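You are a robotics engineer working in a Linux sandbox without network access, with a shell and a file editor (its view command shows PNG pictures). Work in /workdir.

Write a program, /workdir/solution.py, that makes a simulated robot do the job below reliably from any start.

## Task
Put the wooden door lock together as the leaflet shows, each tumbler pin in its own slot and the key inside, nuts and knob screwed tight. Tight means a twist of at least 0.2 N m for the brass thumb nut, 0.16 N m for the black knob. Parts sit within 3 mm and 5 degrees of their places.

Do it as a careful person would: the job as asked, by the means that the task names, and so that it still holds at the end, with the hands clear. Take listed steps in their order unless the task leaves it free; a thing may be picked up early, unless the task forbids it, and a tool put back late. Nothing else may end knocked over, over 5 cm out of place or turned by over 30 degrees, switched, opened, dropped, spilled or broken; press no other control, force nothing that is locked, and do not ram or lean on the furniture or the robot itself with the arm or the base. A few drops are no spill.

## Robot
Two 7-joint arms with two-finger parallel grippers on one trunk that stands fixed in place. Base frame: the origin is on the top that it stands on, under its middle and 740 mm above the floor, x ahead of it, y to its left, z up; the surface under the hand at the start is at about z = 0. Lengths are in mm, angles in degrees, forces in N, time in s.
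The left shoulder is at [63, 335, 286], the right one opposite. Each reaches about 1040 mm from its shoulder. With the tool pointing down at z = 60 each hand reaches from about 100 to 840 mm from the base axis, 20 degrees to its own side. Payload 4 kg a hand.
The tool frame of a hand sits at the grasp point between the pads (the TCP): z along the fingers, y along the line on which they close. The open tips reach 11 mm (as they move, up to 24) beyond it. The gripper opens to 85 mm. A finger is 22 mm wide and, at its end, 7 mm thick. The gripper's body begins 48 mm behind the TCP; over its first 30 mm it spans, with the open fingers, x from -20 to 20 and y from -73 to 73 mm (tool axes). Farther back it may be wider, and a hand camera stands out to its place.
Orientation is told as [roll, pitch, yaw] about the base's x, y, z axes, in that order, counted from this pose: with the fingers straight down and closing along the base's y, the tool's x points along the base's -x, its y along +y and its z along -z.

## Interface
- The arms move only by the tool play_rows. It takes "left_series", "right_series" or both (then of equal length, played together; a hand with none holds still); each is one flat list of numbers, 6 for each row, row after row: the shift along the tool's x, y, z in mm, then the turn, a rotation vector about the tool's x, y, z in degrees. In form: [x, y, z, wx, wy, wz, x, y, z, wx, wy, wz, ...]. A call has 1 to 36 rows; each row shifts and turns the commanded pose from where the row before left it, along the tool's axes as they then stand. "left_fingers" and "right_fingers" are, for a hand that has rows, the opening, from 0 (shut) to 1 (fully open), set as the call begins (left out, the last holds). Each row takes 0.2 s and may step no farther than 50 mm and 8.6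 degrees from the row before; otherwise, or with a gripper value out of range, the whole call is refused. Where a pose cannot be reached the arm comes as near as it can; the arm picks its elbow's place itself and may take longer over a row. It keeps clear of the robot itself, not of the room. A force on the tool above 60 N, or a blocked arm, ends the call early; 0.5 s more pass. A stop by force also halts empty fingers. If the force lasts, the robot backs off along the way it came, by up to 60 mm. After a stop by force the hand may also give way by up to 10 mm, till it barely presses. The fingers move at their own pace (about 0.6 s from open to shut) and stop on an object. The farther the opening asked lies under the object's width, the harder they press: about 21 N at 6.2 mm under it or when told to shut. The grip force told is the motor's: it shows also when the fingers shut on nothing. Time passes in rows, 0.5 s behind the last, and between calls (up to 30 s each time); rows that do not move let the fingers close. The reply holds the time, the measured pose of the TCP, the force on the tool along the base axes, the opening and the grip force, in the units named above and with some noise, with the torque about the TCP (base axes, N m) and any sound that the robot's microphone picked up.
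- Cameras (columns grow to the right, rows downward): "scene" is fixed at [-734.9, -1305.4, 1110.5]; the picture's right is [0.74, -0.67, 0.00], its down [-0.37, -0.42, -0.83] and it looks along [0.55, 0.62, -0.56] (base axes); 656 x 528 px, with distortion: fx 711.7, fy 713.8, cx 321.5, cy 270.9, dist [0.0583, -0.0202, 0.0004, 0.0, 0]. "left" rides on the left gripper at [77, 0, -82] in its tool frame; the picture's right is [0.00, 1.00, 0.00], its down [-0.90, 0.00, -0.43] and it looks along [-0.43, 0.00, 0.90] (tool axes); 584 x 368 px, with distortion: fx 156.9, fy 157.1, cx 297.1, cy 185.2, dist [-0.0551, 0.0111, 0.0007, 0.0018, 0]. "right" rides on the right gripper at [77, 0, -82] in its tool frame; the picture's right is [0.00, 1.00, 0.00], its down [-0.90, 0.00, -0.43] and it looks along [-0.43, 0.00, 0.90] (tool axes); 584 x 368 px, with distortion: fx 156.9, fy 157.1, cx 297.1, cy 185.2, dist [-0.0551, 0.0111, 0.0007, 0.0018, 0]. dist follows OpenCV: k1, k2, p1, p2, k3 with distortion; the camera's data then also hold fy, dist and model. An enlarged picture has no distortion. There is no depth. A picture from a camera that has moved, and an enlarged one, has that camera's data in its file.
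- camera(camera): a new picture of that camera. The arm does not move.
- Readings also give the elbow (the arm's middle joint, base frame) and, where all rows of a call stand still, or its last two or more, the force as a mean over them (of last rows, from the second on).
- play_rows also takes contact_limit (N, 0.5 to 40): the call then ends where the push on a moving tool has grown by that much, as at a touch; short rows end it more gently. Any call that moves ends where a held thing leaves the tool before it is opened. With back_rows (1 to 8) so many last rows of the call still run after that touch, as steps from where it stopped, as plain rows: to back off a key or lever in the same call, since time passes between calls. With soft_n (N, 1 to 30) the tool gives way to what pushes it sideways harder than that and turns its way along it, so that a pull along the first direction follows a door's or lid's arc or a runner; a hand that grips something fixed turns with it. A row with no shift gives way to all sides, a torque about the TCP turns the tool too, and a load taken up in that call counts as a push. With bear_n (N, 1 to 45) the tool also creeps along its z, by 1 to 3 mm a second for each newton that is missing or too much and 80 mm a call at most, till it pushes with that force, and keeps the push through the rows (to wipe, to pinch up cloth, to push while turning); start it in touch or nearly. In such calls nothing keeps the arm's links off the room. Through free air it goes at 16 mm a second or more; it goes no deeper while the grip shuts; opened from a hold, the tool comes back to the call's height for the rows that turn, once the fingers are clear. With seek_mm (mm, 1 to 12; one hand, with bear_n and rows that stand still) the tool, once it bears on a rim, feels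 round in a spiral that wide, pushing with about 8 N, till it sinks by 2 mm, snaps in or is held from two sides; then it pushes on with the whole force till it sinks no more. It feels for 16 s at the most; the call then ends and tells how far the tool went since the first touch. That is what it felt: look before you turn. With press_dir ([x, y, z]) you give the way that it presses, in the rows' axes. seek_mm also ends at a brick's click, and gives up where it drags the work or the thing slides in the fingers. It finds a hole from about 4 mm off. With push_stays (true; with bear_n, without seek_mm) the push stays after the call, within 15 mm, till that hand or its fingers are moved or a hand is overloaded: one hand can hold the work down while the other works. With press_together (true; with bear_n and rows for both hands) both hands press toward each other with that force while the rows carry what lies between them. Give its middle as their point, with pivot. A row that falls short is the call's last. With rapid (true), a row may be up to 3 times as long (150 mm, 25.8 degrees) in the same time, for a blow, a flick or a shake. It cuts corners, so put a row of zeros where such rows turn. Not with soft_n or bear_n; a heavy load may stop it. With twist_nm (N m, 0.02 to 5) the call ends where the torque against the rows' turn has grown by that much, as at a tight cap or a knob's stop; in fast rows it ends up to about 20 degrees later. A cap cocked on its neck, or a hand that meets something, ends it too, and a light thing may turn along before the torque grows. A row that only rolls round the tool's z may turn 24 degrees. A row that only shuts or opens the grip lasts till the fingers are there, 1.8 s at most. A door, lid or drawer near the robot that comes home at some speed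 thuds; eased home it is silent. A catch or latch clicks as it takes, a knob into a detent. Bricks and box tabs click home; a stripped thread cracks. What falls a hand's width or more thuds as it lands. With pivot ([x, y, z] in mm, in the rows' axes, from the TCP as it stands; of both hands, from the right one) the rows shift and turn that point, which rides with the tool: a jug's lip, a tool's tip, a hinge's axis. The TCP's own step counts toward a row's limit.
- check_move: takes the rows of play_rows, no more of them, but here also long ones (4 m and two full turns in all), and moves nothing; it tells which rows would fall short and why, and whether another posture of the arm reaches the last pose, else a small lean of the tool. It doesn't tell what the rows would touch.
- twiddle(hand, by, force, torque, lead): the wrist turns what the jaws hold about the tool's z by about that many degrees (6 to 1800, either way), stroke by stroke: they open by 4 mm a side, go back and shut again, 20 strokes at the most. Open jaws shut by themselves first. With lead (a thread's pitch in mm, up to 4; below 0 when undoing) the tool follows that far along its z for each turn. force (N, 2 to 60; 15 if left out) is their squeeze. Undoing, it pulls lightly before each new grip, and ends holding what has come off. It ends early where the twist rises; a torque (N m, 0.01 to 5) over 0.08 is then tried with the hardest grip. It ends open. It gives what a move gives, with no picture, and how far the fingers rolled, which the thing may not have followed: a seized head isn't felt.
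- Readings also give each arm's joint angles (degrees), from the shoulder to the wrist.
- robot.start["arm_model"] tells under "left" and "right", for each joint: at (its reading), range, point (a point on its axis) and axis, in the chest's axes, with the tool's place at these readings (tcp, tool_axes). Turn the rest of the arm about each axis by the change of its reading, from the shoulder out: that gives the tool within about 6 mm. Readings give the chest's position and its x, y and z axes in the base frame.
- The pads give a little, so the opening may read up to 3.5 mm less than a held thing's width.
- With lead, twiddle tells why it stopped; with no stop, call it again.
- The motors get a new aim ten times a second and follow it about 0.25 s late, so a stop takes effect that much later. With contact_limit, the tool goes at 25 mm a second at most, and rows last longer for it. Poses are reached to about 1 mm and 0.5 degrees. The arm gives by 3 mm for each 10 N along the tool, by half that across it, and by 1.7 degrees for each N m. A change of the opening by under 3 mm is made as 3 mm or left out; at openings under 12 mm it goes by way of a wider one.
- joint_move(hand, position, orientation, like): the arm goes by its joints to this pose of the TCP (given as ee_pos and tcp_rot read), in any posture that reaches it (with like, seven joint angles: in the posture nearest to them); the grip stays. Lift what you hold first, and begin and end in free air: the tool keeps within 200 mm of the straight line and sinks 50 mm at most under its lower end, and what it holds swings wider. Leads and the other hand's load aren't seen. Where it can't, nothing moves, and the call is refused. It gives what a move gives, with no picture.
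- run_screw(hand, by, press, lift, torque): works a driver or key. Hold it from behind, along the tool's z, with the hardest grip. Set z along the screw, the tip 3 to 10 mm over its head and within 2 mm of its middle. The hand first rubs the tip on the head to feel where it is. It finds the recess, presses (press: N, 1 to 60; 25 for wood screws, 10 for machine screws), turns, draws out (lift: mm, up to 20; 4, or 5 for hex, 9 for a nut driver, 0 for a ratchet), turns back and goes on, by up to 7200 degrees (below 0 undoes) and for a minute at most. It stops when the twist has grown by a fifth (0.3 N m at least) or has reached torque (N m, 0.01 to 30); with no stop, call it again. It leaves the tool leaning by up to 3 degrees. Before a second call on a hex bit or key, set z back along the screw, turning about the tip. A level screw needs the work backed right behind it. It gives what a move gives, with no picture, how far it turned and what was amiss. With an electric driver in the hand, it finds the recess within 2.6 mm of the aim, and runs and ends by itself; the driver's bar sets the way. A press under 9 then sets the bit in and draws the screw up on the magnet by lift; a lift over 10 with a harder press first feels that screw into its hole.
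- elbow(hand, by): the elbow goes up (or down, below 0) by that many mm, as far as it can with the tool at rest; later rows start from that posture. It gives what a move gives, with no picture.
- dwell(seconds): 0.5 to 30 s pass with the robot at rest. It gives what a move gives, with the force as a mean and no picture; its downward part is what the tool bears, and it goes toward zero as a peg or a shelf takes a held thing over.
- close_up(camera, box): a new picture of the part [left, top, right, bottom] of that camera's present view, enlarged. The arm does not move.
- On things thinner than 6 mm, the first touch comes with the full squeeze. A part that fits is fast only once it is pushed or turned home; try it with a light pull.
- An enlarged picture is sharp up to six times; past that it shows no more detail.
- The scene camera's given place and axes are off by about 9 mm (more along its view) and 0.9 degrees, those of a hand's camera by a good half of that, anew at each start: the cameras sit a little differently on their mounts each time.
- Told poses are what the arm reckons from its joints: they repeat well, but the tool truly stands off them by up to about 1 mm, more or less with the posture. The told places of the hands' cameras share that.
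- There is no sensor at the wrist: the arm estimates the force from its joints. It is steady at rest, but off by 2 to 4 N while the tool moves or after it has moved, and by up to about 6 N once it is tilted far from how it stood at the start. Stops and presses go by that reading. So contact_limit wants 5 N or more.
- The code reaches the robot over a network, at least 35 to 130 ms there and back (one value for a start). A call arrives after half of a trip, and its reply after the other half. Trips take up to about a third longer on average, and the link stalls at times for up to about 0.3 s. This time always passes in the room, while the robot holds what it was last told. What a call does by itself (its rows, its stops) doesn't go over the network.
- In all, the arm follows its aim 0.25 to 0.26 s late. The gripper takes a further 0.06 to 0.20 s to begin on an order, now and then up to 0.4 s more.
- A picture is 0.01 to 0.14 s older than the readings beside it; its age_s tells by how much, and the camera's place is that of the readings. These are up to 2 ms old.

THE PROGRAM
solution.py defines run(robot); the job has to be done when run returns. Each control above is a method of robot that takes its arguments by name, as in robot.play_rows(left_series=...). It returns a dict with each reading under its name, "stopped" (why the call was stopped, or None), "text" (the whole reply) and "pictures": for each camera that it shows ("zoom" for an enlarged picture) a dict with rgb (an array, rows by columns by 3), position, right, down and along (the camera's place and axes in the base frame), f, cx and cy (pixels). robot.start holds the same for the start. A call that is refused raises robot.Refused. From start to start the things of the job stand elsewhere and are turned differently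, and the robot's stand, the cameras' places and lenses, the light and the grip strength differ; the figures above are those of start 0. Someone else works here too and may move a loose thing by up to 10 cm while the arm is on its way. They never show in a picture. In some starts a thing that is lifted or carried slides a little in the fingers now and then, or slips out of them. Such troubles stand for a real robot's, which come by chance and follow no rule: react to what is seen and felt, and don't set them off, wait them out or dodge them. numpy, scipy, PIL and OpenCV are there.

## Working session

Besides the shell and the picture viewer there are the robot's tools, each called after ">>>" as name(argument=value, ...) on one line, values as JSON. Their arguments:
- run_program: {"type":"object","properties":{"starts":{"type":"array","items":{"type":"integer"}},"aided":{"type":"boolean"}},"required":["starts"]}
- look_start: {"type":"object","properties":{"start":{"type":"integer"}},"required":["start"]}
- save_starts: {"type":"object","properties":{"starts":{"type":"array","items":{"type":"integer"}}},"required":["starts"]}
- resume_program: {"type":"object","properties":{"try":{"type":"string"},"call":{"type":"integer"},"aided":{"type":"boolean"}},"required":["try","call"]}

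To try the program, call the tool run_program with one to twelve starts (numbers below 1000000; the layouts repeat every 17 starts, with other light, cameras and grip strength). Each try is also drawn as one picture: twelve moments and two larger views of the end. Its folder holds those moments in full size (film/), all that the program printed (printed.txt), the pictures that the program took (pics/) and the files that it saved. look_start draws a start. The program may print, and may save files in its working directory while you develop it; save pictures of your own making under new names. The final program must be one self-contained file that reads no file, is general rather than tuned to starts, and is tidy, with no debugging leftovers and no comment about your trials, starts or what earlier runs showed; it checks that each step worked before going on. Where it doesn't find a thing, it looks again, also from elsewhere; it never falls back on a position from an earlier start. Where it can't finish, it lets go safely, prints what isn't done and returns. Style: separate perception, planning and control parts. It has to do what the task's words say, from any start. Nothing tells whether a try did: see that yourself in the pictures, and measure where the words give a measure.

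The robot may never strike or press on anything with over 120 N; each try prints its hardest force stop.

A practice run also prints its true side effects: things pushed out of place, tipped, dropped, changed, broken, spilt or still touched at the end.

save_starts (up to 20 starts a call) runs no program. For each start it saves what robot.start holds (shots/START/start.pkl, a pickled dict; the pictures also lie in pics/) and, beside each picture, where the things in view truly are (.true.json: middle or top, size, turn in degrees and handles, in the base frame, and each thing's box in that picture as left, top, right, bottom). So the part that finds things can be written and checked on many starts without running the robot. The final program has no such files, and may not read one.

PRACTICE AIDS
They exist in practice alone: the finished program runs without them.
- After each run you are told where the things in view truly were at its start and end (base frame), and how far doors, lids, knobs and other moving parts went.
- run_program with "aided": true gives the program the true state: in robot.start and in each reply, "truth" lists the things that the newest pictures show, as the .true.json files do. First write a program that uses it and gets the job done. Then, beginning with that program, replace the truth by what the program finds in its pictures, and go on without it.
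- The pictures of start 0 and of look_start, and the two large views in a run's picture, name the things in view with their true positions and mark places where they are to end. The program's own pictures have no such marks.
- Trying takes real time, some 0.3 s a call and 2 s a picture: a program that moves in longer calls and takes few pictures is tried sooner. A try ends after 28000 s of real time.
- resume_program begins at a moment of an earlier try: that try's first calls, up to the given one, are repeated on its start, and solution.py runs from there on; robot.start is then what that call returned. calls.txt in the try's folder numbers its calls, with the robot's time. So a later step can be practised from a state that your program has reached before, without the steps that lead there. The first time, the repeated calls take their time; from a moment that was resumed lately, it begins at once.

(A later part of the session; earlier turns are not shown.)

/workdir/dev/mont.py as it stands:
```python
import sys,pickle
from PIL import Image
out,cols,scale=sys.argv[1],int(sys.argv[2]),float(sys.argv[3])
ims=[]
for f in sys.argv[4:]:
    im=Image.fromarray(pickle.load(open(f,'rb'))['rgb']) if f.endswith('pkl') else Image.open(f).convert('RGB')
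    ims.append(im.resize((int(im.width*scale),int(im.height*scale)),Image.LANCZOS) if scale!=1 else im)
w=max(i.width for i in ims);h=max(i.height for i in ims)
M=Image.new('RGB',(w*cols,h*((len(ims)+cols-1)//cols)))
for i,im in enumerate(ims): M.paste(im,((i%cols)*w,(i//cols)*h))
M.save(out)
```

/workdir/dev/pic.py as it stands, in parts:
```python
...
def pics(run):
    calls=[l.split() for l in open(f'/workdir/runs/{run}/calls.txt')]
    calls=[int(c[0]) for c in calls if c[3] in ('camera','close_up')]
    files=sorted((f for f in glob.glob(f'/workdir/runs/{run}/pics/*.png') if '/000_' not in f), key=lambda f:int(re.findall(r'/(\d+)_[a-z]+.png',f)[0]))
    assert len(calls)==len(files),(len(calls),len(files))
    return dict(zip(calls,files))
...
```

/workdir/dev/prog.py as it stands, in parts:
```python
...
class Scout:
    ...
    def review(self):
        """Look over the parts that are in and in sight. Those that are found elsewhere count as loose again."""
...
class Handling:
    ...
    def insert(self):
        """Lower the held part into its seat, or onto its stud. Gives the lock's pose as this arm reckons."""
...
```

>>> run_program(starts=[80,81,82,83,84,85,86,87,88,89,90,91])

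```text
start 80: the program ran to its end; ended at 1850 s after 1418 calls; force stops 0; side effects: none; picture: runs/036_start80/film.png
truly, at the start (base frame, mm): notched sliding bar middle [418.0, 392.0, 18.0], turned -166.0 degrees; red tumbler pin middle [408.0, 205.0, 12.0], turned -101.0 degrees; cream tumbler pin middle [218.0, 13.0, 12.0], turned -49.0 degrees; black tumbler pin middle [208.0, 250.0, 12.0], turned -28.0 degrees; yellow tumbler pin middle [470.0, -58.0, 12.0], turned -4.0 degrees; toothed wooden key middle [385.0, 99.0, 6.0], turned -4.0 degrees; lock front board middle [279.0, -448.0, 15.0], turned -69.0 degrees; brass thumb nut middle [534.0, -24.0, 7.0], turned 7.0 degrees; brass thumb nut middle [528.0, -138.0, 7.0], turned -69.0 degrees; brass thumb nut middle [516.0, -318.0, 7.0], turned -25.0 degrees; brass thumb nut middle [159.0, -228.0, 7.0], turned -78.0 degrees; black knob middle [610.0, 221.0, 16.0], turned -106.0 degrees; lock leaflet middle [679.0, -141.0, 133.0], turned -91.0 degrees
truly, at the end (base frame, mm): notched sliding bar middle [315.0, -153.0, 42.0], turned -90.0 degrees; red tumbler pin middle [360.0, -95.0, 36.0], turned -91.0 degrees; cream tumbler pin middle [359.0, -125.0, 36.0], turned -90.0 degrees; black tumbler pin middle [359.0, -155.0, 36.0], turned -90.0 degrees; yellow tumbler pin middle [359.0, -185.0, 36.0], turned -90.0 degrees; toothed wooden key middle [357.0, -92.0, 42.0], turned -90.0 degrees; lock front board middle [346.0, -140.0, 64.0], turned 90.0 degrees; brass thumb nut middle [286.0, -228.0, 68.0], turned -44.0 degrees; brass thumb nut middle [404.0, -52.0, 69.0], turned -73.0 degrees; brass thumb nut middle [404.0, -228.0, 68.0], turned -38.0 degrees; brass thumb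 nut middle [286.0, -52.0, 69.0], turned -84.0 degrees; black knob middle [314.0, -283.0, 64.0], turned -167.0 degrees
The nut is tight: 0.35 N m.
The nut is tight: 0.42 N m.
The nut is tight: 0.34 N m.
The nut is tight: 0.38 N m.
The knob is tight: 0.34 N m.
The knob is tight: 0.33 N m.
The lock is together.

start 81: the program ran to its end; ended at 1916 s after 1362 calls; force stops 0; side effects: none; picture: runs/036_start81/film.png
truly, at the start (base frame, mm): notched sliding bar middle [393.0, 312.0, 18.0], turned -3.0 degrees; red tumbler pin middle [480.0, 97.0, 12.0], turned -120.0 degrees; cream tumbler pin middle [233.0, 173.0, 12.0], turned -108.0 degrees; black tumbler pin middle [219.0, 45.0, 12.0], turned -54.0 degrees; yellow tumbler pin middle [422.0, 404.0, 12.0], turned 36.0 degrees; toothed wooden key middle [389.0, 17.0, 6.0], turned 4.0 degrees; lock front board middle [482.0, -523.0, 15.0], turned -20.0 degrees; brass thumb nut middle [488.0, -280.0, 7.0], turned -88.0 degrees; brass thumb nut middle [478.0, -177.0, 7.0], turned -43.0 degrees; brass thumb nut middle [209.0, -406.0, 7.0], turned -38.0 degrees; brass thumb nut middle [480.0, -354.0, 7.0], turned 39.0 degrees; black knob middle [476.0, 234.0, 16.0], turned -91.0 degrees; lock leaflet middle [665.0, -114.0, 133.0], turned -93.0 degrees; cover bead middle [345.0, -681.0, 6.0], turned 0.0 degrees; cover bead middle [345.0, -745.0, 6.0], turned 0.0 degrees
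truly, at the end (base frame, mm): notched sliding bar middle [315.0, -207.0, 42.0], turned -90.0 degrees; red tumbler pin middle [360.0, -145.0, 36.0], turned -89.0 degrees; cream tumbler pin middle [360.0, -175.0, 36.0], turned -89.0 degrees; black tumbler pin middle [361.0, -205.0, 36.0], turned -90.0 degrees; yellow tumbler pin middle [360.0, -235.0, 36.0], turned -89.0 degrees; toothed wooden key middle [357.0, -142.0, 42.0], turned -90.0 degrees; lock front board middle [346.0, -190.0, 64.0], turned 90.0 degrees; brass thumb nut middle [404.0, -102.0, 69.0], turned -68.0 degrees; brass thumb nut middle [286.0, -278.0, 69.0], turned -50.0 degrees; brass thumb nut middle [286.0, -102.0, 69.0], turned -11.0 degrees; brass thumb nut middle [404.0, -278.0, 69.0], turned 37.0 degrees; black knob middle [314.0, -337.0, 64.0], turned -151.0 degrees
Trying again: the nut has been moved.
The nut is tight: 0.30 N m.
The nut is tight: 0.26 N m.
The nut is tight: 0.27 N m.
The nut is tight: 0.30 N m.
The knob is tight: 0.24 N m.
The knob is tight: 0.27 N m.
The lock is together.

start 82: the program ran to its end; ended at 1848 s after 1334 calls; force stops 0; side effects: none; picture: runs/036_start82/film.png
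truly, at the start (base frame, mm): notched sliding bar middle [492.0, 299.0, 18.0], turned 26.0 degrees; red tumbler pin middle [416.0, 160.0, 12.0], turned -20.0 degrees; cream tumbler pin middle [421.0, 436.0, 12.0], turned 118.0 degrees; black tumbler pin middle [195.0, -84.0, 12.0], turned 31.0 degrees; yellow tumbler pin middle [180.0, 247.0, 12.0], turned 138.0 degrees; toothed wooden key middle [365.0, 70.0, 6.0], turned -2.0 degrees; lock front board middle [243.0, -417.0, 15.0], turned 110.0 degrees; brass thumb nut middle [481.0, -156.0, 7.0], turned -147.0 degrees; brass thumb nut middle [454.0, -289.0, 7.0], turned 37.0 degrees; brass thumb nut middle [562.0, -463.0, 7.0], turned 169.0 degrees; brass thumb nut middle [647.0, -376.0, 7.0], turned -1.0 degrees; black knob middle [220.0, 362.0, 16.0], turned -60.0 degrees; lock leaflet middle [628.0, -98.0, 133.0], turned -94.0 degrees; cover bead middle [345.0, -631.0, 6.0], turned 0.0 degrees; corner peg middle [472.0, -769.0, 35.0], turned -90.0 degrees; button peg middle [508.0, -769.0, 27.0], turned -90.0 degrees
truly, at the end (base frame, mm): notched sliding bar middle [315.0, -157.0, 42.0], turned -90.0 degrees; red tumbler pin middle [360.0, -95.0, 36.0], turned -89.0 degrees; cream tumbler pin middle [360.0, -125.0, 36.0], turned -89.0 degrees; black tumbler pin middle [359.0, -155.0, 36.0], turned -89.0 degrees; yellow tumbler pin middle [360.0, -185.0, 36.0], turned -89.0 degrees; toothed wooden key middle [358.0, -91.0, 42.0], turned -90.0 degrees; lock front board middle [346.0, -141.0, 64.0], turned 90.0 degrees; brass thumb nut middle [404.0, -52.0, 68.0], turned -167.0 degrees; brass thumb nut middle [286.0, -228.0, 68.0], turned 39.0 degrees; brass thumb nut middle [404.0, -228.0, 68.0],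 turned 172.0 degrees; brass thumb nut middle [286.0, -52.0, 68.0], turned 85.0 degrees; black knob middle [314.0, -287.0, 64.0], turned 30.0 degrees
Trying again: the left arm was stopped: stopped in row 5 (left hand): the held thing left the tool; the commanded pose is now the measured one.
The nut is tight: 0.40 N m.
The nut is tight: 0.45 N m.
The nut is tight: 0.48 N m.
The nut is tight: 0.46 N m.
The knob is tight: 0.55 N m.
The lock is together.

start 83: the program ran to its end; ended at 1601 s after 1115 calls; force stops 0; side effects: none; picture: runs/036_start83/film.png
truly, at the start (base frame, mm): notched sliding bar middle [274.0, 706.0, 18.0], turned -88.0 degrees; red tumbler pin middle [564.0, 598.0, 12.0], turned 176.0 degrees; cream tumbler pin middle [180.0, 613.0, 12.0], turned -9.0 degrees; black tumbler pin middle [362.0, 817.0, 12.0], turned -27.0 degrees; yellow tumbler pin middle [452.0, 856.0, 12.0], turned -137.0 degrees; toothed wooden key middle [386.0, 486.0, 6.0], turned 167.0 degrees; lock front board middle [186.0, 0.0, 15.0], turned -118.0 degrees; brass thumb nut middle [480.0, 312.0, 7.0], turned 110.0 degrees; brass thumb nut middle [484.0, 176.0, 7.0], turned 54.0 degrees; brass thumb nut middle [479.0, 18.0, 7.0], turned 120.0 degrees; brass thumb nut middle [515.0, -48.0, 7.0], turned -134.0 degrees; black knob middle [413.0, 694.0, 16.0], turned 115.0 degrees; cover bead middle [345.0, -231.0, 6.0], turned 0.0 degrees
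truly, at the end (base frame, mm): notched sliding bar middle [315.0, 245.0, 42.0], turned -90.0 degrees; red tumbler pin middle [359.0, 305.0, 36.0], turned -90.0 degrees; cream tumbler pin middle [360.0, 275.0, 36.0], turned -90.0 degrees; black tumbler pin middle [359.0, 245.0, 36.0], turned -90.0 degrees; yellow tumbler pin middle [360.0, 215.0, 36.0], turned -90.0 degrees; toothed wooden key middle [358.0, 309.0, 42.0], turned -90.0 degrees; lock front board middle [345.0, 260.0, 64.0], turned -90.0 degrees; brass thumb nut middle [404.0, 348.0, 69.0], turned 101.0 degrees; brass thumb nut middle [286.0, 348.0, 69.0], turned 122.0 degrees; brass thumb nut middle [286.0, 172.0, 68.0], turned 107.0 degrees; brass thumb nut middle [404.0, 172.0, 69.0], turned -118.0 degrees; black knob middle [314.0, 115.0, 64.0], turned 26.0 degrees; louvre slat middle [320.0, -360.0, 30.0], turned 76.0 degrees; louvre slat middle [320.0, -390.0, 30.0], turned 76.0 degrees; louvre slat middle [320.0, -420.0, 30.0], turned 76.0 degrees; louvre slat middle [320.0, -450.0, 30.0], turned 76.0 degrees
The nut is tight: 0.32 N m.
The nut is tight: 0.27 N m.
Trying again: the nut has been moved.
The nut is tight: 0.36 N m.
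The nut is tight: 0.33 N m.
The knob is tight: 0.33 N m.
The lock is together.

start 84: the program ran to its end; ended at 1824 s after 1271 calls; force stops 0; side effects: none; picture: runs/036_start84/film.png
truly, at the start (base frame, mm): notched sliding bar middle [428.0, 344.0, 18.0], turned -14.0 degrees; red tumbler pin middle [388.0, 188.0, 12.0], turned 132.0 degrees; cream tumbler pin middle [273.0, 191.0, 12.0], turned -88.0 degrees; black tumbler pin middle [189.0, 354.0, 12.0], turned -143.0 degrees; yellow tumbler pin middle [204.0, 120.0, 12.0], turned -14.0 degrees; toothed wooden key middle [364.0, 57.0, 6.0], turned -1.0 degrees; lock front board middle [222.0, -434.0, 15.0], turned 73.0 degrees; brass thumb nut middle [546.0, -389.0, 7.0], turned -87.0 degrees; brass thumb nut middle [486.0, -149.0, 7.0], turned -160.0 degrees; brass thumb nut middle [473.0, -232.0, 7.0], turned 10.0 degrees; brass thumb nut middle [443.0, -280.0, 7.0], turned 180.0 degrees; black knob middle [472.0, 129.0, 16.0], turned -54.0 degrees; lock leaflet middle [631.0, -89.0, 133.0], turned -91.0 degrees
truly, at the end (base frame, mm): notched sliding bar middle [265.0, -155.0, 42.0], turned -90.0 degrees; red tumbler pin middle [310.0, -95.0, 36.0], turned -90.0 degrees; cream tumbler pin middle [310.0, -125.0, 36.0], turned -90.0 degrees; black tumbler pin middle [309.0, -155.0, 36.0], turned -90.0 degrees; yellow tumbler pin middle [310.0, -185.0, 36.0], turned -90.0 degrees; toothed wooden key middle [307.0, -92.0, 42.0], turned -90.0 degrees; lock front board middle [296.0, -140.0, 64.0], turned 90.0 degrees; brass thumb nut middle [354.0, -228.0, 68.0], turned -99.0 degrees; brass thumb nut middle [236.0, -52.0, 68.0], turned 118.0 degrees; brass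 thumb nut middle [354.0, -52.0, 69.0], turned 24.0 degrees; brass thumb nut middle [236.0, -228.0, 68.0], turned 147.0 degrees; black knob middle [264.0, -285.0, 64.0], turned -109.0 degrees; louvre slat middle [270.0, -760.0, 30.0], turned 76.0 degrees; cover bead middle [295.0, -631.0, 6.0], turned 0.0 degrees; louvre slat middle [270.0, -790.0, 30.0], turned 76.0 degrees; cover bead middle [295.0, -695.0, 6.0], turned 0.0 degrees
Trying again: the red pin has been moved.
Trying again: the left arm was stopped: stopped in row 5 (left hand): the held thing left the tool; the commanded pose is now the measured one.
The nut is tight: 0.48 N m.
Trying again: the left arm was stopped: stopped in row 4 (left hand): the held thing left the tool; the commanded pose is now the measured one.
The nut is tight: 0.41 N m.
The nut is tight: 0.37 N m.
Trying again: the left arm was stopped: stopped in row 5 (left hand): the held thing left the tool; the commanded pose is now the measured one.
The nut is tight: 0.46 N m.
The knob is tight: 0.34 N m.
The lock is together.

start 85: the program ran to its end; ended at 2184 s after 1478 calls; force stops 0; side effects: none; picture: runs/036_start85/film.png
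truly, at the start (base frame, mm): notched sliding bar middle [447.0, 275.0, 18.0], turned 3.0 degrees; red tumbler pin middle [469.0, 53.0, 12.0], turned -162.0 degrees; cream tumbler pin middle [180.0, 76.0, 12.0], turned 168.0 degrees; black tumbler pin middle [366.0, 193.0, 12.0], turned 105.0 degrees; yellow tumbler pin middle [500.0, -41.0, 12.0], turned -51.0 degrees; toothed wooden key middle [295.0, -24.0, 6.0], turned 4.0 degrees; lock front board middle [216.0, -513.0, 15.0], turned -59.0 degrees; brass thumb nut middle [489.0, -383.0, 7.0], turned -28.0 degrees; brass thumb nut middle [498.0, -466.0, 7.0], turned -67.0 degrees; brass thumb nut middle [498.0, -239.0, 7.0], turned -20.0 degrees; brass thumb nut middle [185.0, -256.0, 7.0], turned 135.0 degrees; black knob middle [207.0, 239.0, 16.0], turned 56.0 degrees; lock leaflet middle [678.0, -223.0, 133.0], turned -89.0 degrees
truly, at the end (base frame, mm): notched sliding bar middle [315.0, -254.0, 42.0], turned -90.0 degrees; red tumbler pin middle [360.0, -195.0, 36.0], turned -91.0 degrees; black tumbler pin middle [359.0, -255.0, 36.0], turned -90.0 degrees; yellow tumbler pin middle [360.0, -285.0, 36.0], turned -91.0 degrees; toothed wooden key middle [357.0, -191.0, 42.0], turned -90.0 degrees; lock front board middle [346.0, -241.0, 64.0], turned 90.0 degrees; brass thumb nut middle [286.0, -152.0, 68.0], turned -108.0 degrees; brass thumb nut middle [286.0, -328.0, 68.0], turned -76.0 degrees; brass thumb nut middle [404.0, -152.0, 69.0], turned -20.0 degrees; brass thumb nut middle [404.0, -328.0, 68.0], turned 161.0 degrees; black knob middle [315.0, -384.0, 64.0], turned -34.0 degrees
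Trying again: the left arm was stopped: stopped in row 5 (left hand): the held thing left the tool; the commanded pose is now the measured one.
The nut is tight: 0.41 N m.
Trying again: the right arm was stopped: stopped (right hand): the held thing left the tool; the commanded pose is now the measured one.
The nut is tight: 0.44 N m.
Trying again: the nut has been moved.
The nut is tight: 0.43 N m.
Trying again: the right arm was stopped: stopped in row 4 (right hand): the held thing left the tool; the commanded pose is now the measured one.
Trying again: the right arm was stopped: stopped in row 5 (right hand): the held thing left the tool; the commanded pose is now the measured one.
Trying again: the right arm was stopped: stopped (right hand): the held thing left the tool; the commanded pose is now the measured one.
Trying again: the right arm was stopped: stopped in row 5 (right hand): the held thing left the tool; the commanded pose is now the measured one.
Trying again: the left arm was stopped: stopped in row 5 (left hand): the held thing left the tool; the commanded pose is now the measured one.
The nut is tight: 0.42 N m.
The knob is tight: 0.35 N m.
The lock is together.

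start 86: the program ran to its end; ended at 1822 s after 1261 calls; force stops 0; side effects: none; picture: runs/036_start86/film.png
truly, at the start (base frame, mm): notched sliding bar middle [162.0, 78.0, 18.0], turned 94.0 degrees; red tumbler pin middle [263.0, 105.0, 12.0], turned -95.0 degrees; cream tumbler pin middle [80.0, -24.0, 12.0], turned -169.0 degrees; black tumbler pin middle [444.0, 145.0, 12.0], turned 14.0 degrees; yellow tumbler pin middle [249.0, 154.0, 12.0], turned -114.0 degrees; toothed wooden key middle [359.0, 53.0, 6.0], turned -90.0 degrees; lock front board middle [933.0, -72.0, 15.0], turned 115.0 degrees; brass thumb nut middle [676.0, 152.0, 7.0], turned -80.0 degrees; brass thumb nut middle [527.0, 135.0, 7.0], turned -27.0 degrees; brass thumb nut middle [729.0, -200.0, 7.0], turned -138.0 degrees; brass thumb nut middle [782.0, -106.0, 7.0], turned 98.0 degrees; black knob middle [72.0, 122.0, 16.0], turned -59.0 degrees; lock leaflet middle [481.0, 313.0, 133.0], turned 1.0 degrees
truly, at the end (base frame, mm): notched sliding bar middle [605.0, -35.0, 42.0], turned 0.0 degrees; red tumbler pin middle [545.0, 11.0, 36.0], turned 0.0 degrees; black tumbler pin middle [605.0, 9.0, 36.0], turned 0.0 degrees; yellow tumbler pin middle [635.0, 10.0, 36.0], turned 0.0 degrees; toothed wooden key middle [541.0, 8.0, 42.0], turned 0.0 degrees; lock front board middle [590.0, -5.0, 64.0], turned 180.0 degrees; brass thumb nut middle [678.0, 54.0, 68.0], turned -126.0 degrees; brass thumb nut middle [502.0, 54.0, 68.0], turned -45.0 degrees; brass thumb nut middle [678.0, -64.0, 68.0], turned -156.0 degrees; brass thumb nut middle [502.0, -64.0, 68.0], turned 84.0 degrees; black knob middle [735.0, -35.0, 64.0], turned -119.0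 degrees; lock leaflet middle [481.0, 313.0, 133.0], turned 1.0 degrees
Trying again: the bar has been moved.
The nut is tight: 0.51 N m.
The nut is tight: 0.45 N m.
The nut is tight: 0.56 N m.
The nut is tight: 0.44 N m.
The knob is tight: 0.45 N m.
The lock is together.

start 87: the program ran to its end; ended at 1727 s after 1257 calls; force stops 0; side effects: none; picture: runs/036_start87/film.png
truly, at the start (base frame, mm): notched sliding bar middle [314.0, 310.0, 18.0], turned 9.0 degrees; red tumbler pin middle [149.0, 159.0, 12.0], turned -31.0 degrees; cream tumbler pin middle [620.0, 153.0, 12.0], turned -77.0 degrees; black tumbler pin middle [488.0, 154.0, 12.0], turned 78.0 degrees; yellow tumbler pin middle [490.0, 404.0, 12.0], turned 32.0 degrees; toothed wooden key middle [274.0, 70.0, 6.0], turned -4.0 degrees; lock front board middle [336.0, -428.0, 15.0], turned -82.0 degrees; brass thumb nut middle [470.0, 41.0, 7.0], turned -116.0 degrees; brass thumb nut middle [520.0, -258.0, 7.0], turned -102.0 degrees; brass thumb nut middle [492.0, -34.0, 7.0], turned 32.0 degrees; brass thumb nut middle [557.0, -438.0, 7.0], turned 117.0 degrees; black knob middle [420.0, 209.0, 16.0], turned 146.0 degrees; lock leaflet middle [659.0, -113.0, 133.0], turned -90.0 degrees
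truly, at the end (base frame, mm): notched sliding bar middle [315.0, -154.0, 42.0], turned -90.0 degrees; red tumbler pin middle [359.0, -95.0, 36.0], turned -90.0 degrees; cream tumbler pin middle [360.0, -125.0, 36.0], turned -90.0 degrees; black tumbler pin middle [360.0, -155.0, 36.0], turned -90.0 degrees; yellow tumbler pin middle [360.0, -185.0, 36.0], turned -90.0 degrees; toothed wooden key middle [357.0, -91.0, 42.0], turned -90.0 degrees; lock front board middle [344.0, -140.0, 64.0], turned 90.0 degrees; brass thumb nut middle [404.0, -52.0, 69.0], turned -139.0 degrees; brass thumb nut middle [286.0, -52.0, 69.0], turned -124.0 degrees; brass thumb nut middle [286.0, -228.0, 68.0], turned -21.0 degrees; brass thumb nut middle [404.0, -228.0, 69.0], turned 125.0 degrees; black knob middle [314.0, -284.0, 64.0], turned 88.0 degrees
Trying again: the left arm was stopped: stopped in row 4 (left hand): the held thing left the tool; the commanded pose is now the measured one.
The nut is tight: 0.29 N m.
The nut is tight: 0.24 N m.
The nut is tight: 0.35 N m.
The nut is tight: 0.31 N m.
Trying again: the left arm was stopped: stopped (left hand): the held thing left the tool; the commanded pose is now the measured one.
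The knob is tight: 0.35 N m.
The lock is together.

start 88: the program ran to its end; ended at 1596 s after 1050 calls; force stops 0; side effects: none; picture: runs/036_start88/film.png
truly, at the start (base frame, mm): notched sliding bar middle [427.0, 316.0, 18.0], turned -1.0 degrees; red tumbler pin middle [156.0, 236.0, 12.0], turned 22.0 degrees; cream tumbler pin middle [584.0, 196.0, 12.0], turned 136.0 degrees; black tumbler pin middle [409.0, 368.0, 12.0], turned 102.0 degrees; yellow tumbler pin middle [304.0, 167.0, 12.0], turned 57.0 degrees; toothed wooden key middle [251.0, 60.0, 6.0], turned -2.0 degrees; lock front board middle [388.0, -462.0, 15.0], turned -53.0 degrees; brass thumb nut middle [493.0, -201.0, 7.0], turned -48.0 degrees; brass thumb nut middle [222.0, -182.0, 7.0], turned 26.0 degrees; brass thumb nut middle [509.0, -145.0, 7.0], turned 81.0 degrees; brass thumb nut middle [559.0, -388.0, 7.0], turned -132.0 degrees; black knob middle [234.0, 347.0, 16.0], turned 136.0 degrees; lock leaflet middle [657.0, -104.0, 133.0], turned -91.0 degrees
truly, at the end (base frame, mm): notched sliding bar middle [315.0, -155.0, 42.0], turned -90.0 degrees; red tumbler pin middle [359.0, -95.0, 36.0], turned -90.0 degrees; cream tumbler pin middle [360.0, -125.0, 36.0], turned -90.0 degrees; black tumbler pin middle [359.0, -155.0, 36.0], turned -90.0 degrees; yellow tumbler pin middle [360.0, -185.0, 36.0], turned -90.0 degrees; toothed wooden key middle [357.0, -92.0, 42.0], turned -90.0 degrees; lock front board middle [346.0, -140.0, 64.0], turned 90.0 degrees; brass thumb nut middle [286.0, -228.0, 69.0], turned -97.0 degrees; brass thumb nut middle [286.0, -52.0, 69.0], turned -38.0 degrees; brass thumb nut middle [404.0, -52.0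, 69.0], turned 71.0 degrees; brass thumb nut middle [404.0, -228.0, 69.0], turned -137.0 degrees; black knob middle [314.0, -285.0, 64.0], turned -133.0 degrees; louvre slat middle [320.0, -760.0, 30.0], turned 76.0 degrees
Trying again: the fingers met something on their way to the bar.
The nut is tight: 0.37 N m.
The nut is tight: 0.39 N m.
The nut is tight: 0.31 N m.
The nut is tight: 0.30 N m.
The knob is tight: 0.25 N m.
The lock is together.

start 89: the program ran to its end; ended at 1874 s after 1338 calls; force stops 0; side effects: none; picture: runs/036_start89/film.png
truly, at the start (base frame, mm): notched sliding bar middle [166.0, 153.0, 18.0], turned 77.0 degrees; red tumbler pin middle [-10.0, -91.0, 12.0], turned 52.0 degrees; cream tumbler pin middle [-108.0, -76.0, 12.0], turned -15.0 degrees; black tumbler pin middle [308.0, 169.0, 12.0], turned 101.0 degrees; yellow tumbler pin middle [247.0, -208.0, 12.0], turned 42.0 degrees; toothed wooden key middle [269.0, -26.0, 6.0], turned 92.0 degrees; lock front board middle [800.0, -49.0, 15.0], turned -125.0 degrees; brass thumb nut middle [448.0, 138.0, 7.0], turned 86.0 degrees; brass thumb nut middle [346.0, 112.0, 7.0], turned 141.0 degrees; brass thumb nut middle [790.0, 133.0, 7.0], turned 99.0 degrees; brass thumb nut middle [508.0, 165.0, 7.0], turned 54.0 degrees; black knob middle [134.0, -112.0, 16.0], turned -133.0 degrees; lock leaflet middle [478.0, 331.0, 133.0], turned 0.0 degrees
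truly, at the end (base frame, mm): notched sliding bar middle [504.0, -35.0, 42.0], turned 0.0 degrees; black tumbler pin middle [505.0, 10.0, 36.0], turned -1.0 degrees; yellow tumbler pin middle [535.0, 10.0, 36.0], turned -1.0 degrees; toothed wooden key middle [441.0, 8.0, 42.0], turned 0.0 degrees; lock front board middle [490.0, -4.0, 64.0], turned 180.0 degrees; brass thumb nut middle [402.0, 54.0, 69.0], turned 59.0 degrees; brass thumb nut middle [578.0, 54.0, 69.0], turned 138.0 degrees; brass thumb nut middle [402.0, -64.0, 69.0], turned 49.0 degrees; brass thumb nut middle [578.0, -64.0, 69.0], turned 23.0 degrees; black knob middle [634.0, -35.0, 64.0], turned -88.0 degrees; lock leaflet middle [478.0, 331.0, 133.0], turned 0.0 degrees
The nut is tight: 0.31 N m.
The nut is tight: 0.34 N m.
The nut is tight: 0.29 N m.
The nut is tight: 0.24 N m.
The knob is tight: 0.25 N m.
The knob is tight: 0.26 N m.
The lock is together.

start 90: the program ran to its end; ended at 1913 s after 1300 calls; force stops 0; side effects: none; picture: runs/036_start90/film.png
truly, at the start (base frame, mm): notched sliding bar middle [149.0, 89.0, 18.0], turned 90.0 degrees; red tumbler pin middle [299.0, 38.0, 12.0], turned -176.0 degrees; cream tumbler pin middle [222.0, -42.0, 12.0], turned -23.0 degrees; black tumbler pin middle [384.0, -185.0, 12.0], turned 50.0 degrees; yellow tumbler pin middle [296.0, 134.0, 12.0], turned -24.0 degrees; toothed wooden key middle [379.0, 18.0, 6.0], turned 98.0 degrees; lock front board middle [926.0, -122.0, 15.0], turned -6.0 degrees; brass thumb nut middle [625.0, 109.0, 7.0], turned -5.0 degrees; brass thumb nut middle [896.0, 213.0, 7.0], turned -31.0 degrees; brass thumb nut middle [559.0, 143.0, 7.0], turned -67.0 degrees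; brass thumb nut middle [638.0, -153.0, 7.0], turned 159.0 degrees; black knob middle [-12.0, 122.0, 16.0], turned 67.0 degrees; lock leaflet middle [558.0, 312.0, 133.0], turned -2.0 degrees
truly, at the end (base frame, mm): notched sliding bar middle [603.0, -35.0, 42.0], turned 0.0 degrees; red tumbler pin middle [545.0, 10.0, 36.0], turned 0.0 degrees; cream tumbler pin middle [575.0, 10.0, 36.0], turned 0.0 degrees; black tumbler pin middle [605.0, 9.0, 36.0], turned -1.0 degrees; yellow tumbler pin middle [635.0, 9.0, 36.0], turned 0.0 degrees; toothed wooden key middle [541.0, 8.0, 42.0], turned 0.0 degrees; lock front board middle [591.0, -5.0, 64.0], turned 0.0 degrees; brass thumb nut middle [678.0, 54.0, 68.0], turned 30.0 degrees; brass thumb nut middle [502.0, -64.0, 69.0], turned -91.0 degrees; brass thumb nut middle [502.0, 54.0, 69.0], turned -94.0 degrees; brass thumb nut middle [678.0, -64.0, 68.0], turned 155.0 degrees; black knob middle [733.0, -36.0, 64.0], turned -38.0 degrees; lock leaflet middle [558.0, 312.0, 133.0], turned -2.0 degrees
Trying again: the front board doesn't sit.
The nut is tight: 0.42 N m.
The nut is tight: 0.44 N m.
The nut is tight: 0.40 N m.
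The nut is tight: 0.39 N m.
The knob is tight: 0.38 N m.
The lock is together.

start 91: the program ran to its end; ended at 1923 s after 1394 calls; force stops 0; side effects: none; picture: runs/036_start91/film.png
truly, at the start (base frame, mm): notched sliding bar middle [122.0, -57.0, 18.0], turned 81.0 degrees; red tumbler pin middle [283.0, -210.0, 12.0], turned -94.0 degrees; cream tumbler pin middle [302.0, -44.0, 12.0], turned 32.0 degrees; black tumbler pin middle [281.0, 117.0, 12.0], turned -79.0 degrees; yellow tumbler pin middle [215.0, 85.0, 12.0], turned -179.0 degrees; toothed wooden key middle [393.0, -12.0, 6.0], turned 102.0 degrees; lock front board middle [918.0, -53.0, 15.0], turned -75.0 degrees; brass thumb nut middle [769.0, 313.0, 7.0], turned -39.0 degrees; brass thumb nut middle [527.0, 144.0, 7.0], turned -3.0 degrees; brass thumb nut middle [737.0, 174.0, 7.0], turned -134.0 degrees; brass thumb nut middle [615.0, 147.0, 7.0], turned -123.0 degrees; black knob middle [158.0, 190.0, 16.0], turned 147.0 degrees; lock leaflet middle [481.0, 309.0, 133.0], turned 1.0 degrees
truly, at the end (base frame, mm): notched sliding bar middle [605.0, -35.0, 42.0], turned 0.0 degrees; cream tumbler pin middle [575.0, 10.0, 36.0], turned 1.0 degrees; black tumbler pin middle [605.0, 9.0, 36.0], turned 0.0 degrees; yellow tumbler pin middle [635.0, 9.0, 36.0], turned 0.0 degrees; toothed wooden key middle [542.0, 8.0, 42.0], turned 0.0 degrees; lock front board middle [591.0, -6.0, 64.0], turned 0.0 degrees; brass thumb nut middle [502.0, -64.0, 68.0], turned -114.0 degrees; brass thumb nut middle [678.0, -64.0, 68.0], turned -47.0 degrees; brass thumb nut middle [678.0, 54.0, 68.0], turned 69.0 degrees; brass thumb nut middle [502.0, 54.0,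 68.0], turned -161.0 degrees; black knob middle [735.0, -35.0, 64.0], turned 105.0 degrees; lock leaflet middle [480.0, 311.0, 133.0], turned 1.0 degrees
Trying again: the yellow pin has been moved.
The nut is tight: 0.52 N m.
The nut is tight: 0.46 N m.
The nut is tight: 0.47 N m.
The nut is tight: 0.50 N m.
The knob is tight: 0.51 N m.
The lock is together.
```

```bash
cd /workdir; cat dev/pic.py; ls runs/036_start85; ls runs/036_start85/pics | head -5; sed -n 1,3p runs/036_start85/calls.txt; cat runs/036_start85/printed.txt | cut -c1-150 | head -20
```

```text
# usage: pic.py OUT COLS SCALE RUN call [call ...]   (pictures by call number)
import sys,glob,subprocess,re
def pics(run):
    calls=[l.split() for l in open(f'/workdir/runs/{run}/calls.txt')]
    calls=[int(c[0]) for c in calls if c[3] in ('camera','close_up')]
    files=sorted((f for f in glob.glob(f'/workdir/runs/{run}/pics/*.png') if '/000_' not in f), key=lambda f:int(re.findall(r'/(\d+)_[a-z]+.png',f)[0]))
    assert len(calls)==len(files),(len(calls),len(files))
    return dict(zip(calls,files))
if __name__=='__main__':
    P=pics(sys.argv[4])
    subprocess.run(['python','/workdir/dev/mont.py',*sys.argv[1:4],*[P[int(c)] for c in sys.argv[5:]]])
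calls.txt
film
film.png
pics
printed.txt
solution.py
000_left.json
000_left.png
000_right.json
000_right.png
000_scene.json
1 0.1 s camera
2 0.2 s camera
3 9.5 s close_up
Trying again: the left arm was stopped: stopped in row 5 (left hand): the held thing left the tool; the commanded pose is now the measured one.
The nut is tight: 0.41 N m.
Trying again: the right arm was stopped: stopped (right hand): the held thing left the tool; the commanded pose is now the measured one.
The nut is tight: 0.44 N m.
Trying again: the nut has been moved.
The nut is tight: 0.43 N m.
Trying again: the right arm was stopped: stopped in row 4 (right hand): the held thing left the tool; the commanded pose is now the measured one.
Trying again: the right arm was stopped: stopped in row 5 (right hand): the held thing left the tool; the commanded pose is now the measured one.
Trying again: the right arm was stopped: stopped (right hand): the held thing left the tool; the commanded pose is now the measured one.
Trying again: the right arm was stopped: stopped in row 5 (right hand): the held thing left the tool; the commanded pose is now the measured one.
Trying again: the left arm was stopped: stopped in row 5 (left hand): the held thing left the tool; the commanded pose is now the measured one.
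The nut is tight: 0.42 N m.
The knob is tight: 0.35 N m.
The lock is together.
```

View /workdir/runs/036_start85/film.png

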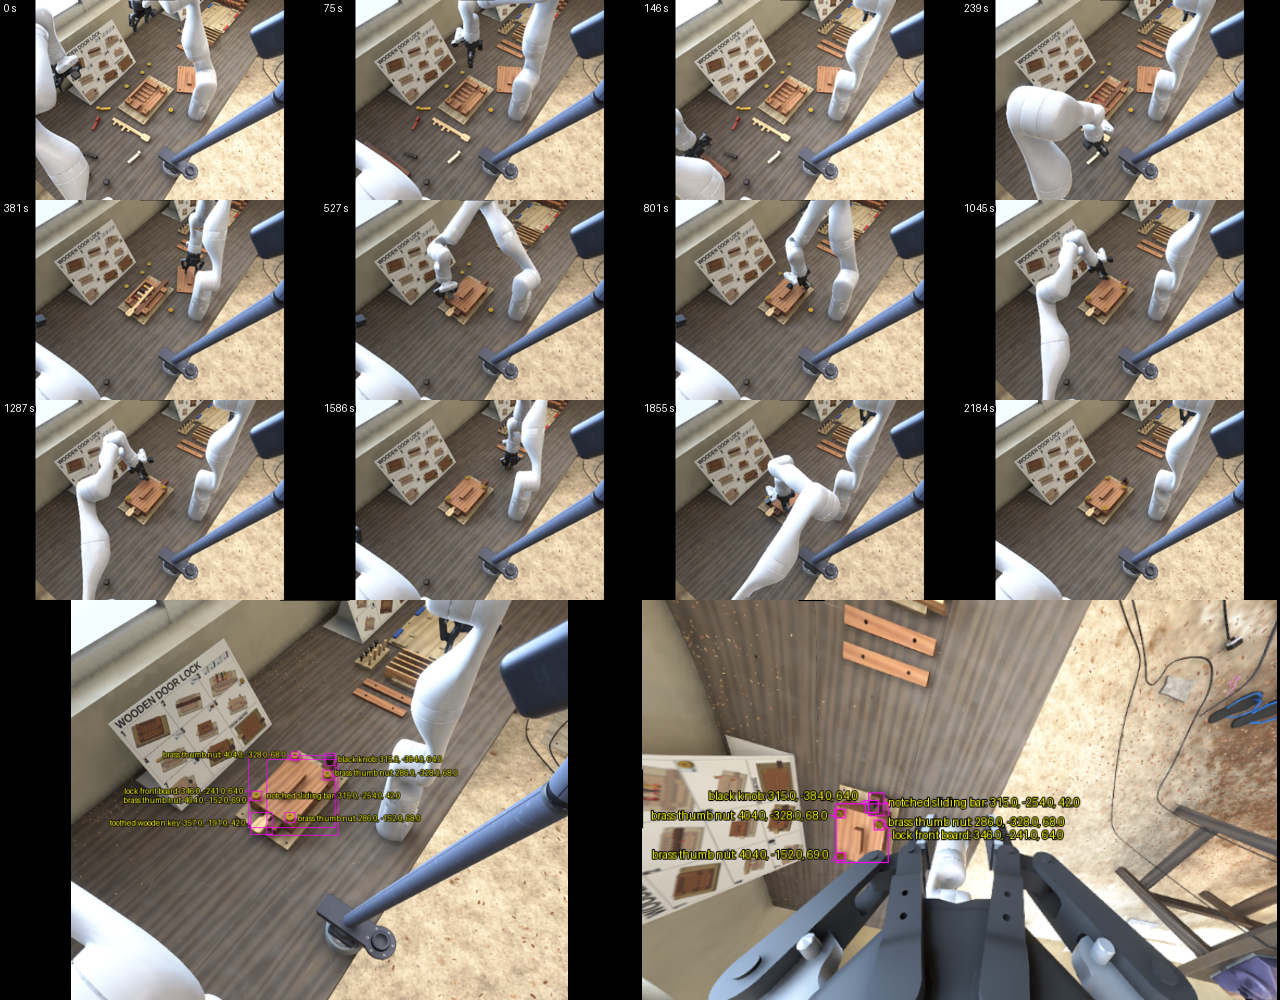

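```bash
cd /workdir; cat > dev/review.py <<'EOF'
# usage: review.py OUT RUN...   the lock close-up of the last review (7 close-ups running) before the board goes on
import sys,subprocess; sys.path.insert(0,'/workdir/dev')
from pic import pics
out=[]
for run in sys.argv[2:]:
    C=[l.split() for l in open(f'/workdir/runs/{run}/calls.txt')]; P=pics(run)
    runs=[];i=0
    while i<len(C):
        j=i
        while j<len(C) and C[j][3]=='close_up': j+=1
        if j-i==7 and int(C[i][0])>150: runs.append(int(C[i][0]))
        i=max(j,i+1)
    print(run,runs); out.append(P[runs[0]])
subprocess.run(['python','/workdir/dev/mont.py',sys.argv[1],'2','1',*out])
EOF
python dev/review.py pics/rev.png 036_start85 036_start86 036_start89 036_start91; cat dev/mont.py | head -12
```

```text
036_start85 [225]
036_start86 [225]
036_start89 [226]
036_start91 [281]
import sys,pickle
from PIL import Image
out,cols,scale=sys.argv[1],int(sys.argv[2]),float(sys.argv[3])
ims=[]
for f in sys.argv[4:]:
    im=Image.fromarray(pickle.load(open(f,'rb'))['rgb']) if f.endswith('pkl') else Image.open(f).convert('RGB')
    ims.append(im.resize((int(im.width*scale),int(im.height*scale)),Image.LANCZOS) if scale!=1 else im)
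w=max(i.width for i in ims);h=max(i.height for i in ims)
M=Image.new('RGB',(w*cols,h*((len(ims)+cols-1)//cols)))
for i,im in enumerate(ims): M.paste(im,((i%cols)*w,(i//cols)*h))
M.save(out)
```

View /workdir/pics/rev.png

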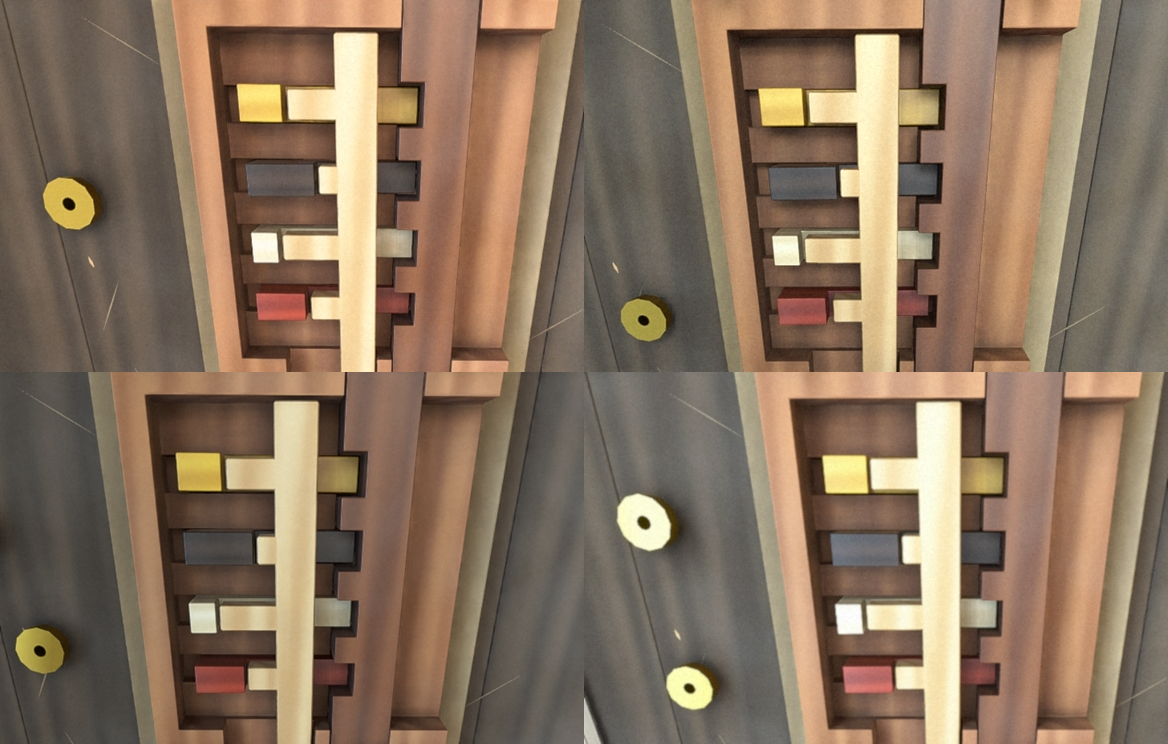

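```bash
cd /workdir; sed -n 1,75p runs/036_start88/calls.txt | awk '{printf "%s:%s:%s ", $1,$2,$4}'; echo; awk '$2>1380 && $2<1700' runs/036_start85/calls.txt | awk '{printf "%s:%s:%s ", $1,$2,substr($4,1,2)}'
```

```text
1:0.1:camera 2:0.1:camera 3:9.8:close_up 4:12.3:close_up 5:20.9:joint_move 6:24.3:joint_move 7:24.4:close_up 8:32.1:joint_move 9:32.1:close_up 10:40.6:joint_move 11:40.6:close_up 12:48.5:joint_move 13:48.5:close_up 14:54.8:joint_move 15:59.9:joint_move 16:59.9:close_up 17:68.0:joint_move 18:68.0:close_up 19:76.3:joint_move 20:76.4:close_up 21:84.0:joint_move 22:84.1:close_up 23:89.2:joint_move 24:89.2:close_up 25:91.6:joint_move 26:91.6:close_up 27:94.6:joint_move 28:94.6:close_up 29:97.6:joint_move 30:97.7:close_up 31:100.9:joint_move 32:103.8:joint_move 33:103.9:close_up 34:107.1:joint_move 35:109.0:joint_move 36:109.0:close_up 37:111.7:joint_move 38:111.8:close_up 39:114.1:joint_move 40:114.2:close_up 41:147.6:joint_move 42:148.7:play_rows 43:148.8:close_up 44:149.8:play_rows 45:152.2:play_rows 46:153.0:play_rows 47:154.3:play_rows 48:155.9:play_rows 49:157.4:joint_move 50:158.5:play_rows 51:158.6:close_up 52:159.2:close_up 53:159.2:close_up 54:159.3:close_up 55:159.4:close_up 56:170.8:close_up 57:172.7:joint_move 58:173.8:play_rows 59:173.9:close_up 60:174.9:play_rows 61:177.3:play_rows 62:177.3:close_up 63:178.5:play_rows 64:180.1:play_rows 65:180.2:close_up 66:182.2:joint_move 67:184.2:joint_move 68:184.2:close_up 69:184.3:close_up 70:185.8:play_rows 71:185.8:close_up 72:185.9:close_up 73:186.9:play_rows 74:189.7:play_rows 75:191.3:play_rows 
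949:1381.8:pl 950:1383.5:pl 951:1384.5:pl 952:1385.5:pl 953:1386.9:pl 954:1388.3:pl 955:1388.3:cl 956:1395.2:jo 957:1399.3:jo 958:1403.3:jo 959:1404.5:pl 960:1404.5:cl 961:1405.5:pl 962:1407.9:pl 963:1408.0:cl 964:1409.7:pl 965:1411.0:pl 966:1411.8:pl 967:1413.0:pl 968:1414.4:pl 969:1415.6:pl 970:1417.8:jo 971:1418.9:pl 972:1419.0:cl 973:1419.1:cl 974:1419.2:cl 975:1419.3:cl 976:1423.4:cl 977:1428.6:jo 978:1429.8:pl 979:1429.9:cl 980:1430.9:pl 981:1433.3:pl 982:1433.4:cl 983:1434.6:pl 984:1435.8:pl 985:1436.6:pl 986:1437.8:pl 987:1439.2:pl 988:1440.2:pl 989:1442.3:jo 990:1443.5:pl 991:1443.6:cl 992:1443.7:cl 993:1443.8:cl 994:1443.9:cl 995:1447.8:cl 996:1453.1:jo 997:1454.3:pl 998:1454.4:cl 999:1455.4:pl 1000:1457.8:pl 1001:1457.9:cl 1002:1459.6:pl 1003:1461.2:pl 1004:1461.3:cl 1005:1462.8:jo 1006:1466.6:jo 1007:1470.0:jo 1008:1470.8:pl 1009:1472.0:pl 1010:1473.0:pl 1011:1478.0:jo 1012:1479.6:pl 1013:1479.6:cl 1014:1479.7:cl 1015:1479.8:cl 1016:1479.9:cl 1017:1485.6:cl 1018:1493.2:jo 1019:1496.6:jo 1020:1501.1:jo 1021:1505.5:jo 1022:1506.5:pl 1023:1506.5:cl 1024:1507.5:pl 1025:1509.9:pl 1026:1510.0:cl 1027:1511.2:pl 1028:1512.8:pl 1029:1512.9:cl 1030:1516.8:jo 1031:1520.9:jo 1032:1521.0:cl 1033:1524.2:pl 1034:1526.2:pl 1035:1527.2:pl 1036:1528.4:pl 1037:1529.8:pl 1038:1531.2:pl 1039:1531.2:cl 1040:1540.3:jo 1041:1541.5:pl 1042:1541.6:cl 1043:1542.6:pl 1044:1545.0:pl 1045:1545.1:cl 1046:1546.3:pl 1047:1547.9:pl 1048:1548.0:cl 1049:1550.1:jo 1050:1556.5:jo 1051:1556.6:cl 1052:1560.0:pl 1053:1561.8:pl 1054:1562.8:pl 1055:1563.8:pl 1056:1565.2:pl 1057:1566.5:pl 1058:1566.6:cl 1059:1572.0:jo 1060:1575.5:jo 1061:1579.3:jo 1062:1580.5:pl 1063:1580.6:cl 1064:1581.6:pl 1065:1584.0:pl 1066:1584.3:cl 1067:1585.8:pl 1068:1587.2:pl 1069:1588.0:pl 1070:1589.2:pl 1071:1590.8:pl 1072:1591.7:pl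 1073:1593.4:jo 1074:1594.6:pl 1075:1594.7:cl 1076:1594.8:cl 1077:1594.9:cl 1078:1595.0:cl 1079:1600.6:cl 1080:1606.3:jo 1081:1610.0:jo 1082:1613.4:jo 1083:1614.3:pl 1084:1614.4:cl 1085:1615.4:pl 1086:1617.8:pl 1087:1617.9:cl 1088:1619.1:pl 1089:1620.5:pl 1090:1621.3:pl 1091:1622.5:pl 1092:1623.9:pl 1093:1625.0:pl 1094:1628.6:jo 1095:1631.9:jo 1096:1634.7:jo 1097:1634.8:cl 1098:1635.0:cl 1099:1635.1:cl 1100:1635.2:cl 1101:1639.6:cl 1102:1644.1:jo 1103:1645.3:pl 1104:1645.4:cl 1105:1645.8:cl 1106:1645.8:cl 1107:1645.9:cl 1108:1648.6:cl 1109:1655.7:jo 1110:1660.9:jo 1111:1666.1:jo 1112:1666.8:pl 1113:1666.9:cl 1114:1667.9:pl 1115:1670.3:pl 1116:1670.4:cl 1117:1671.6:pl 1118:1673.2:pl 1119:1673.3:cl 1120:1678.3:jo 1121:1682.9:jo 1122:1684.2:jo 1123:1684.3:cl 1124:1687.5:pl 1125:1689.3:pl 1126:1690.3:pl 1127:1691.2:pl 1128:1692.6:pl 1129:1694.0:pl 1130:1694.1:cl 
```

```bash
cd /workdir; python dev/pic.py pics/a.png 2 0.8 036_start88 43 56 59 62; python dev/pic.py pics/b.png 4 0.6 036_start85 963 982 1001 1004 1026 1029 1045 1048 1066 1087 1116 1119
```

```text
(no output)
```

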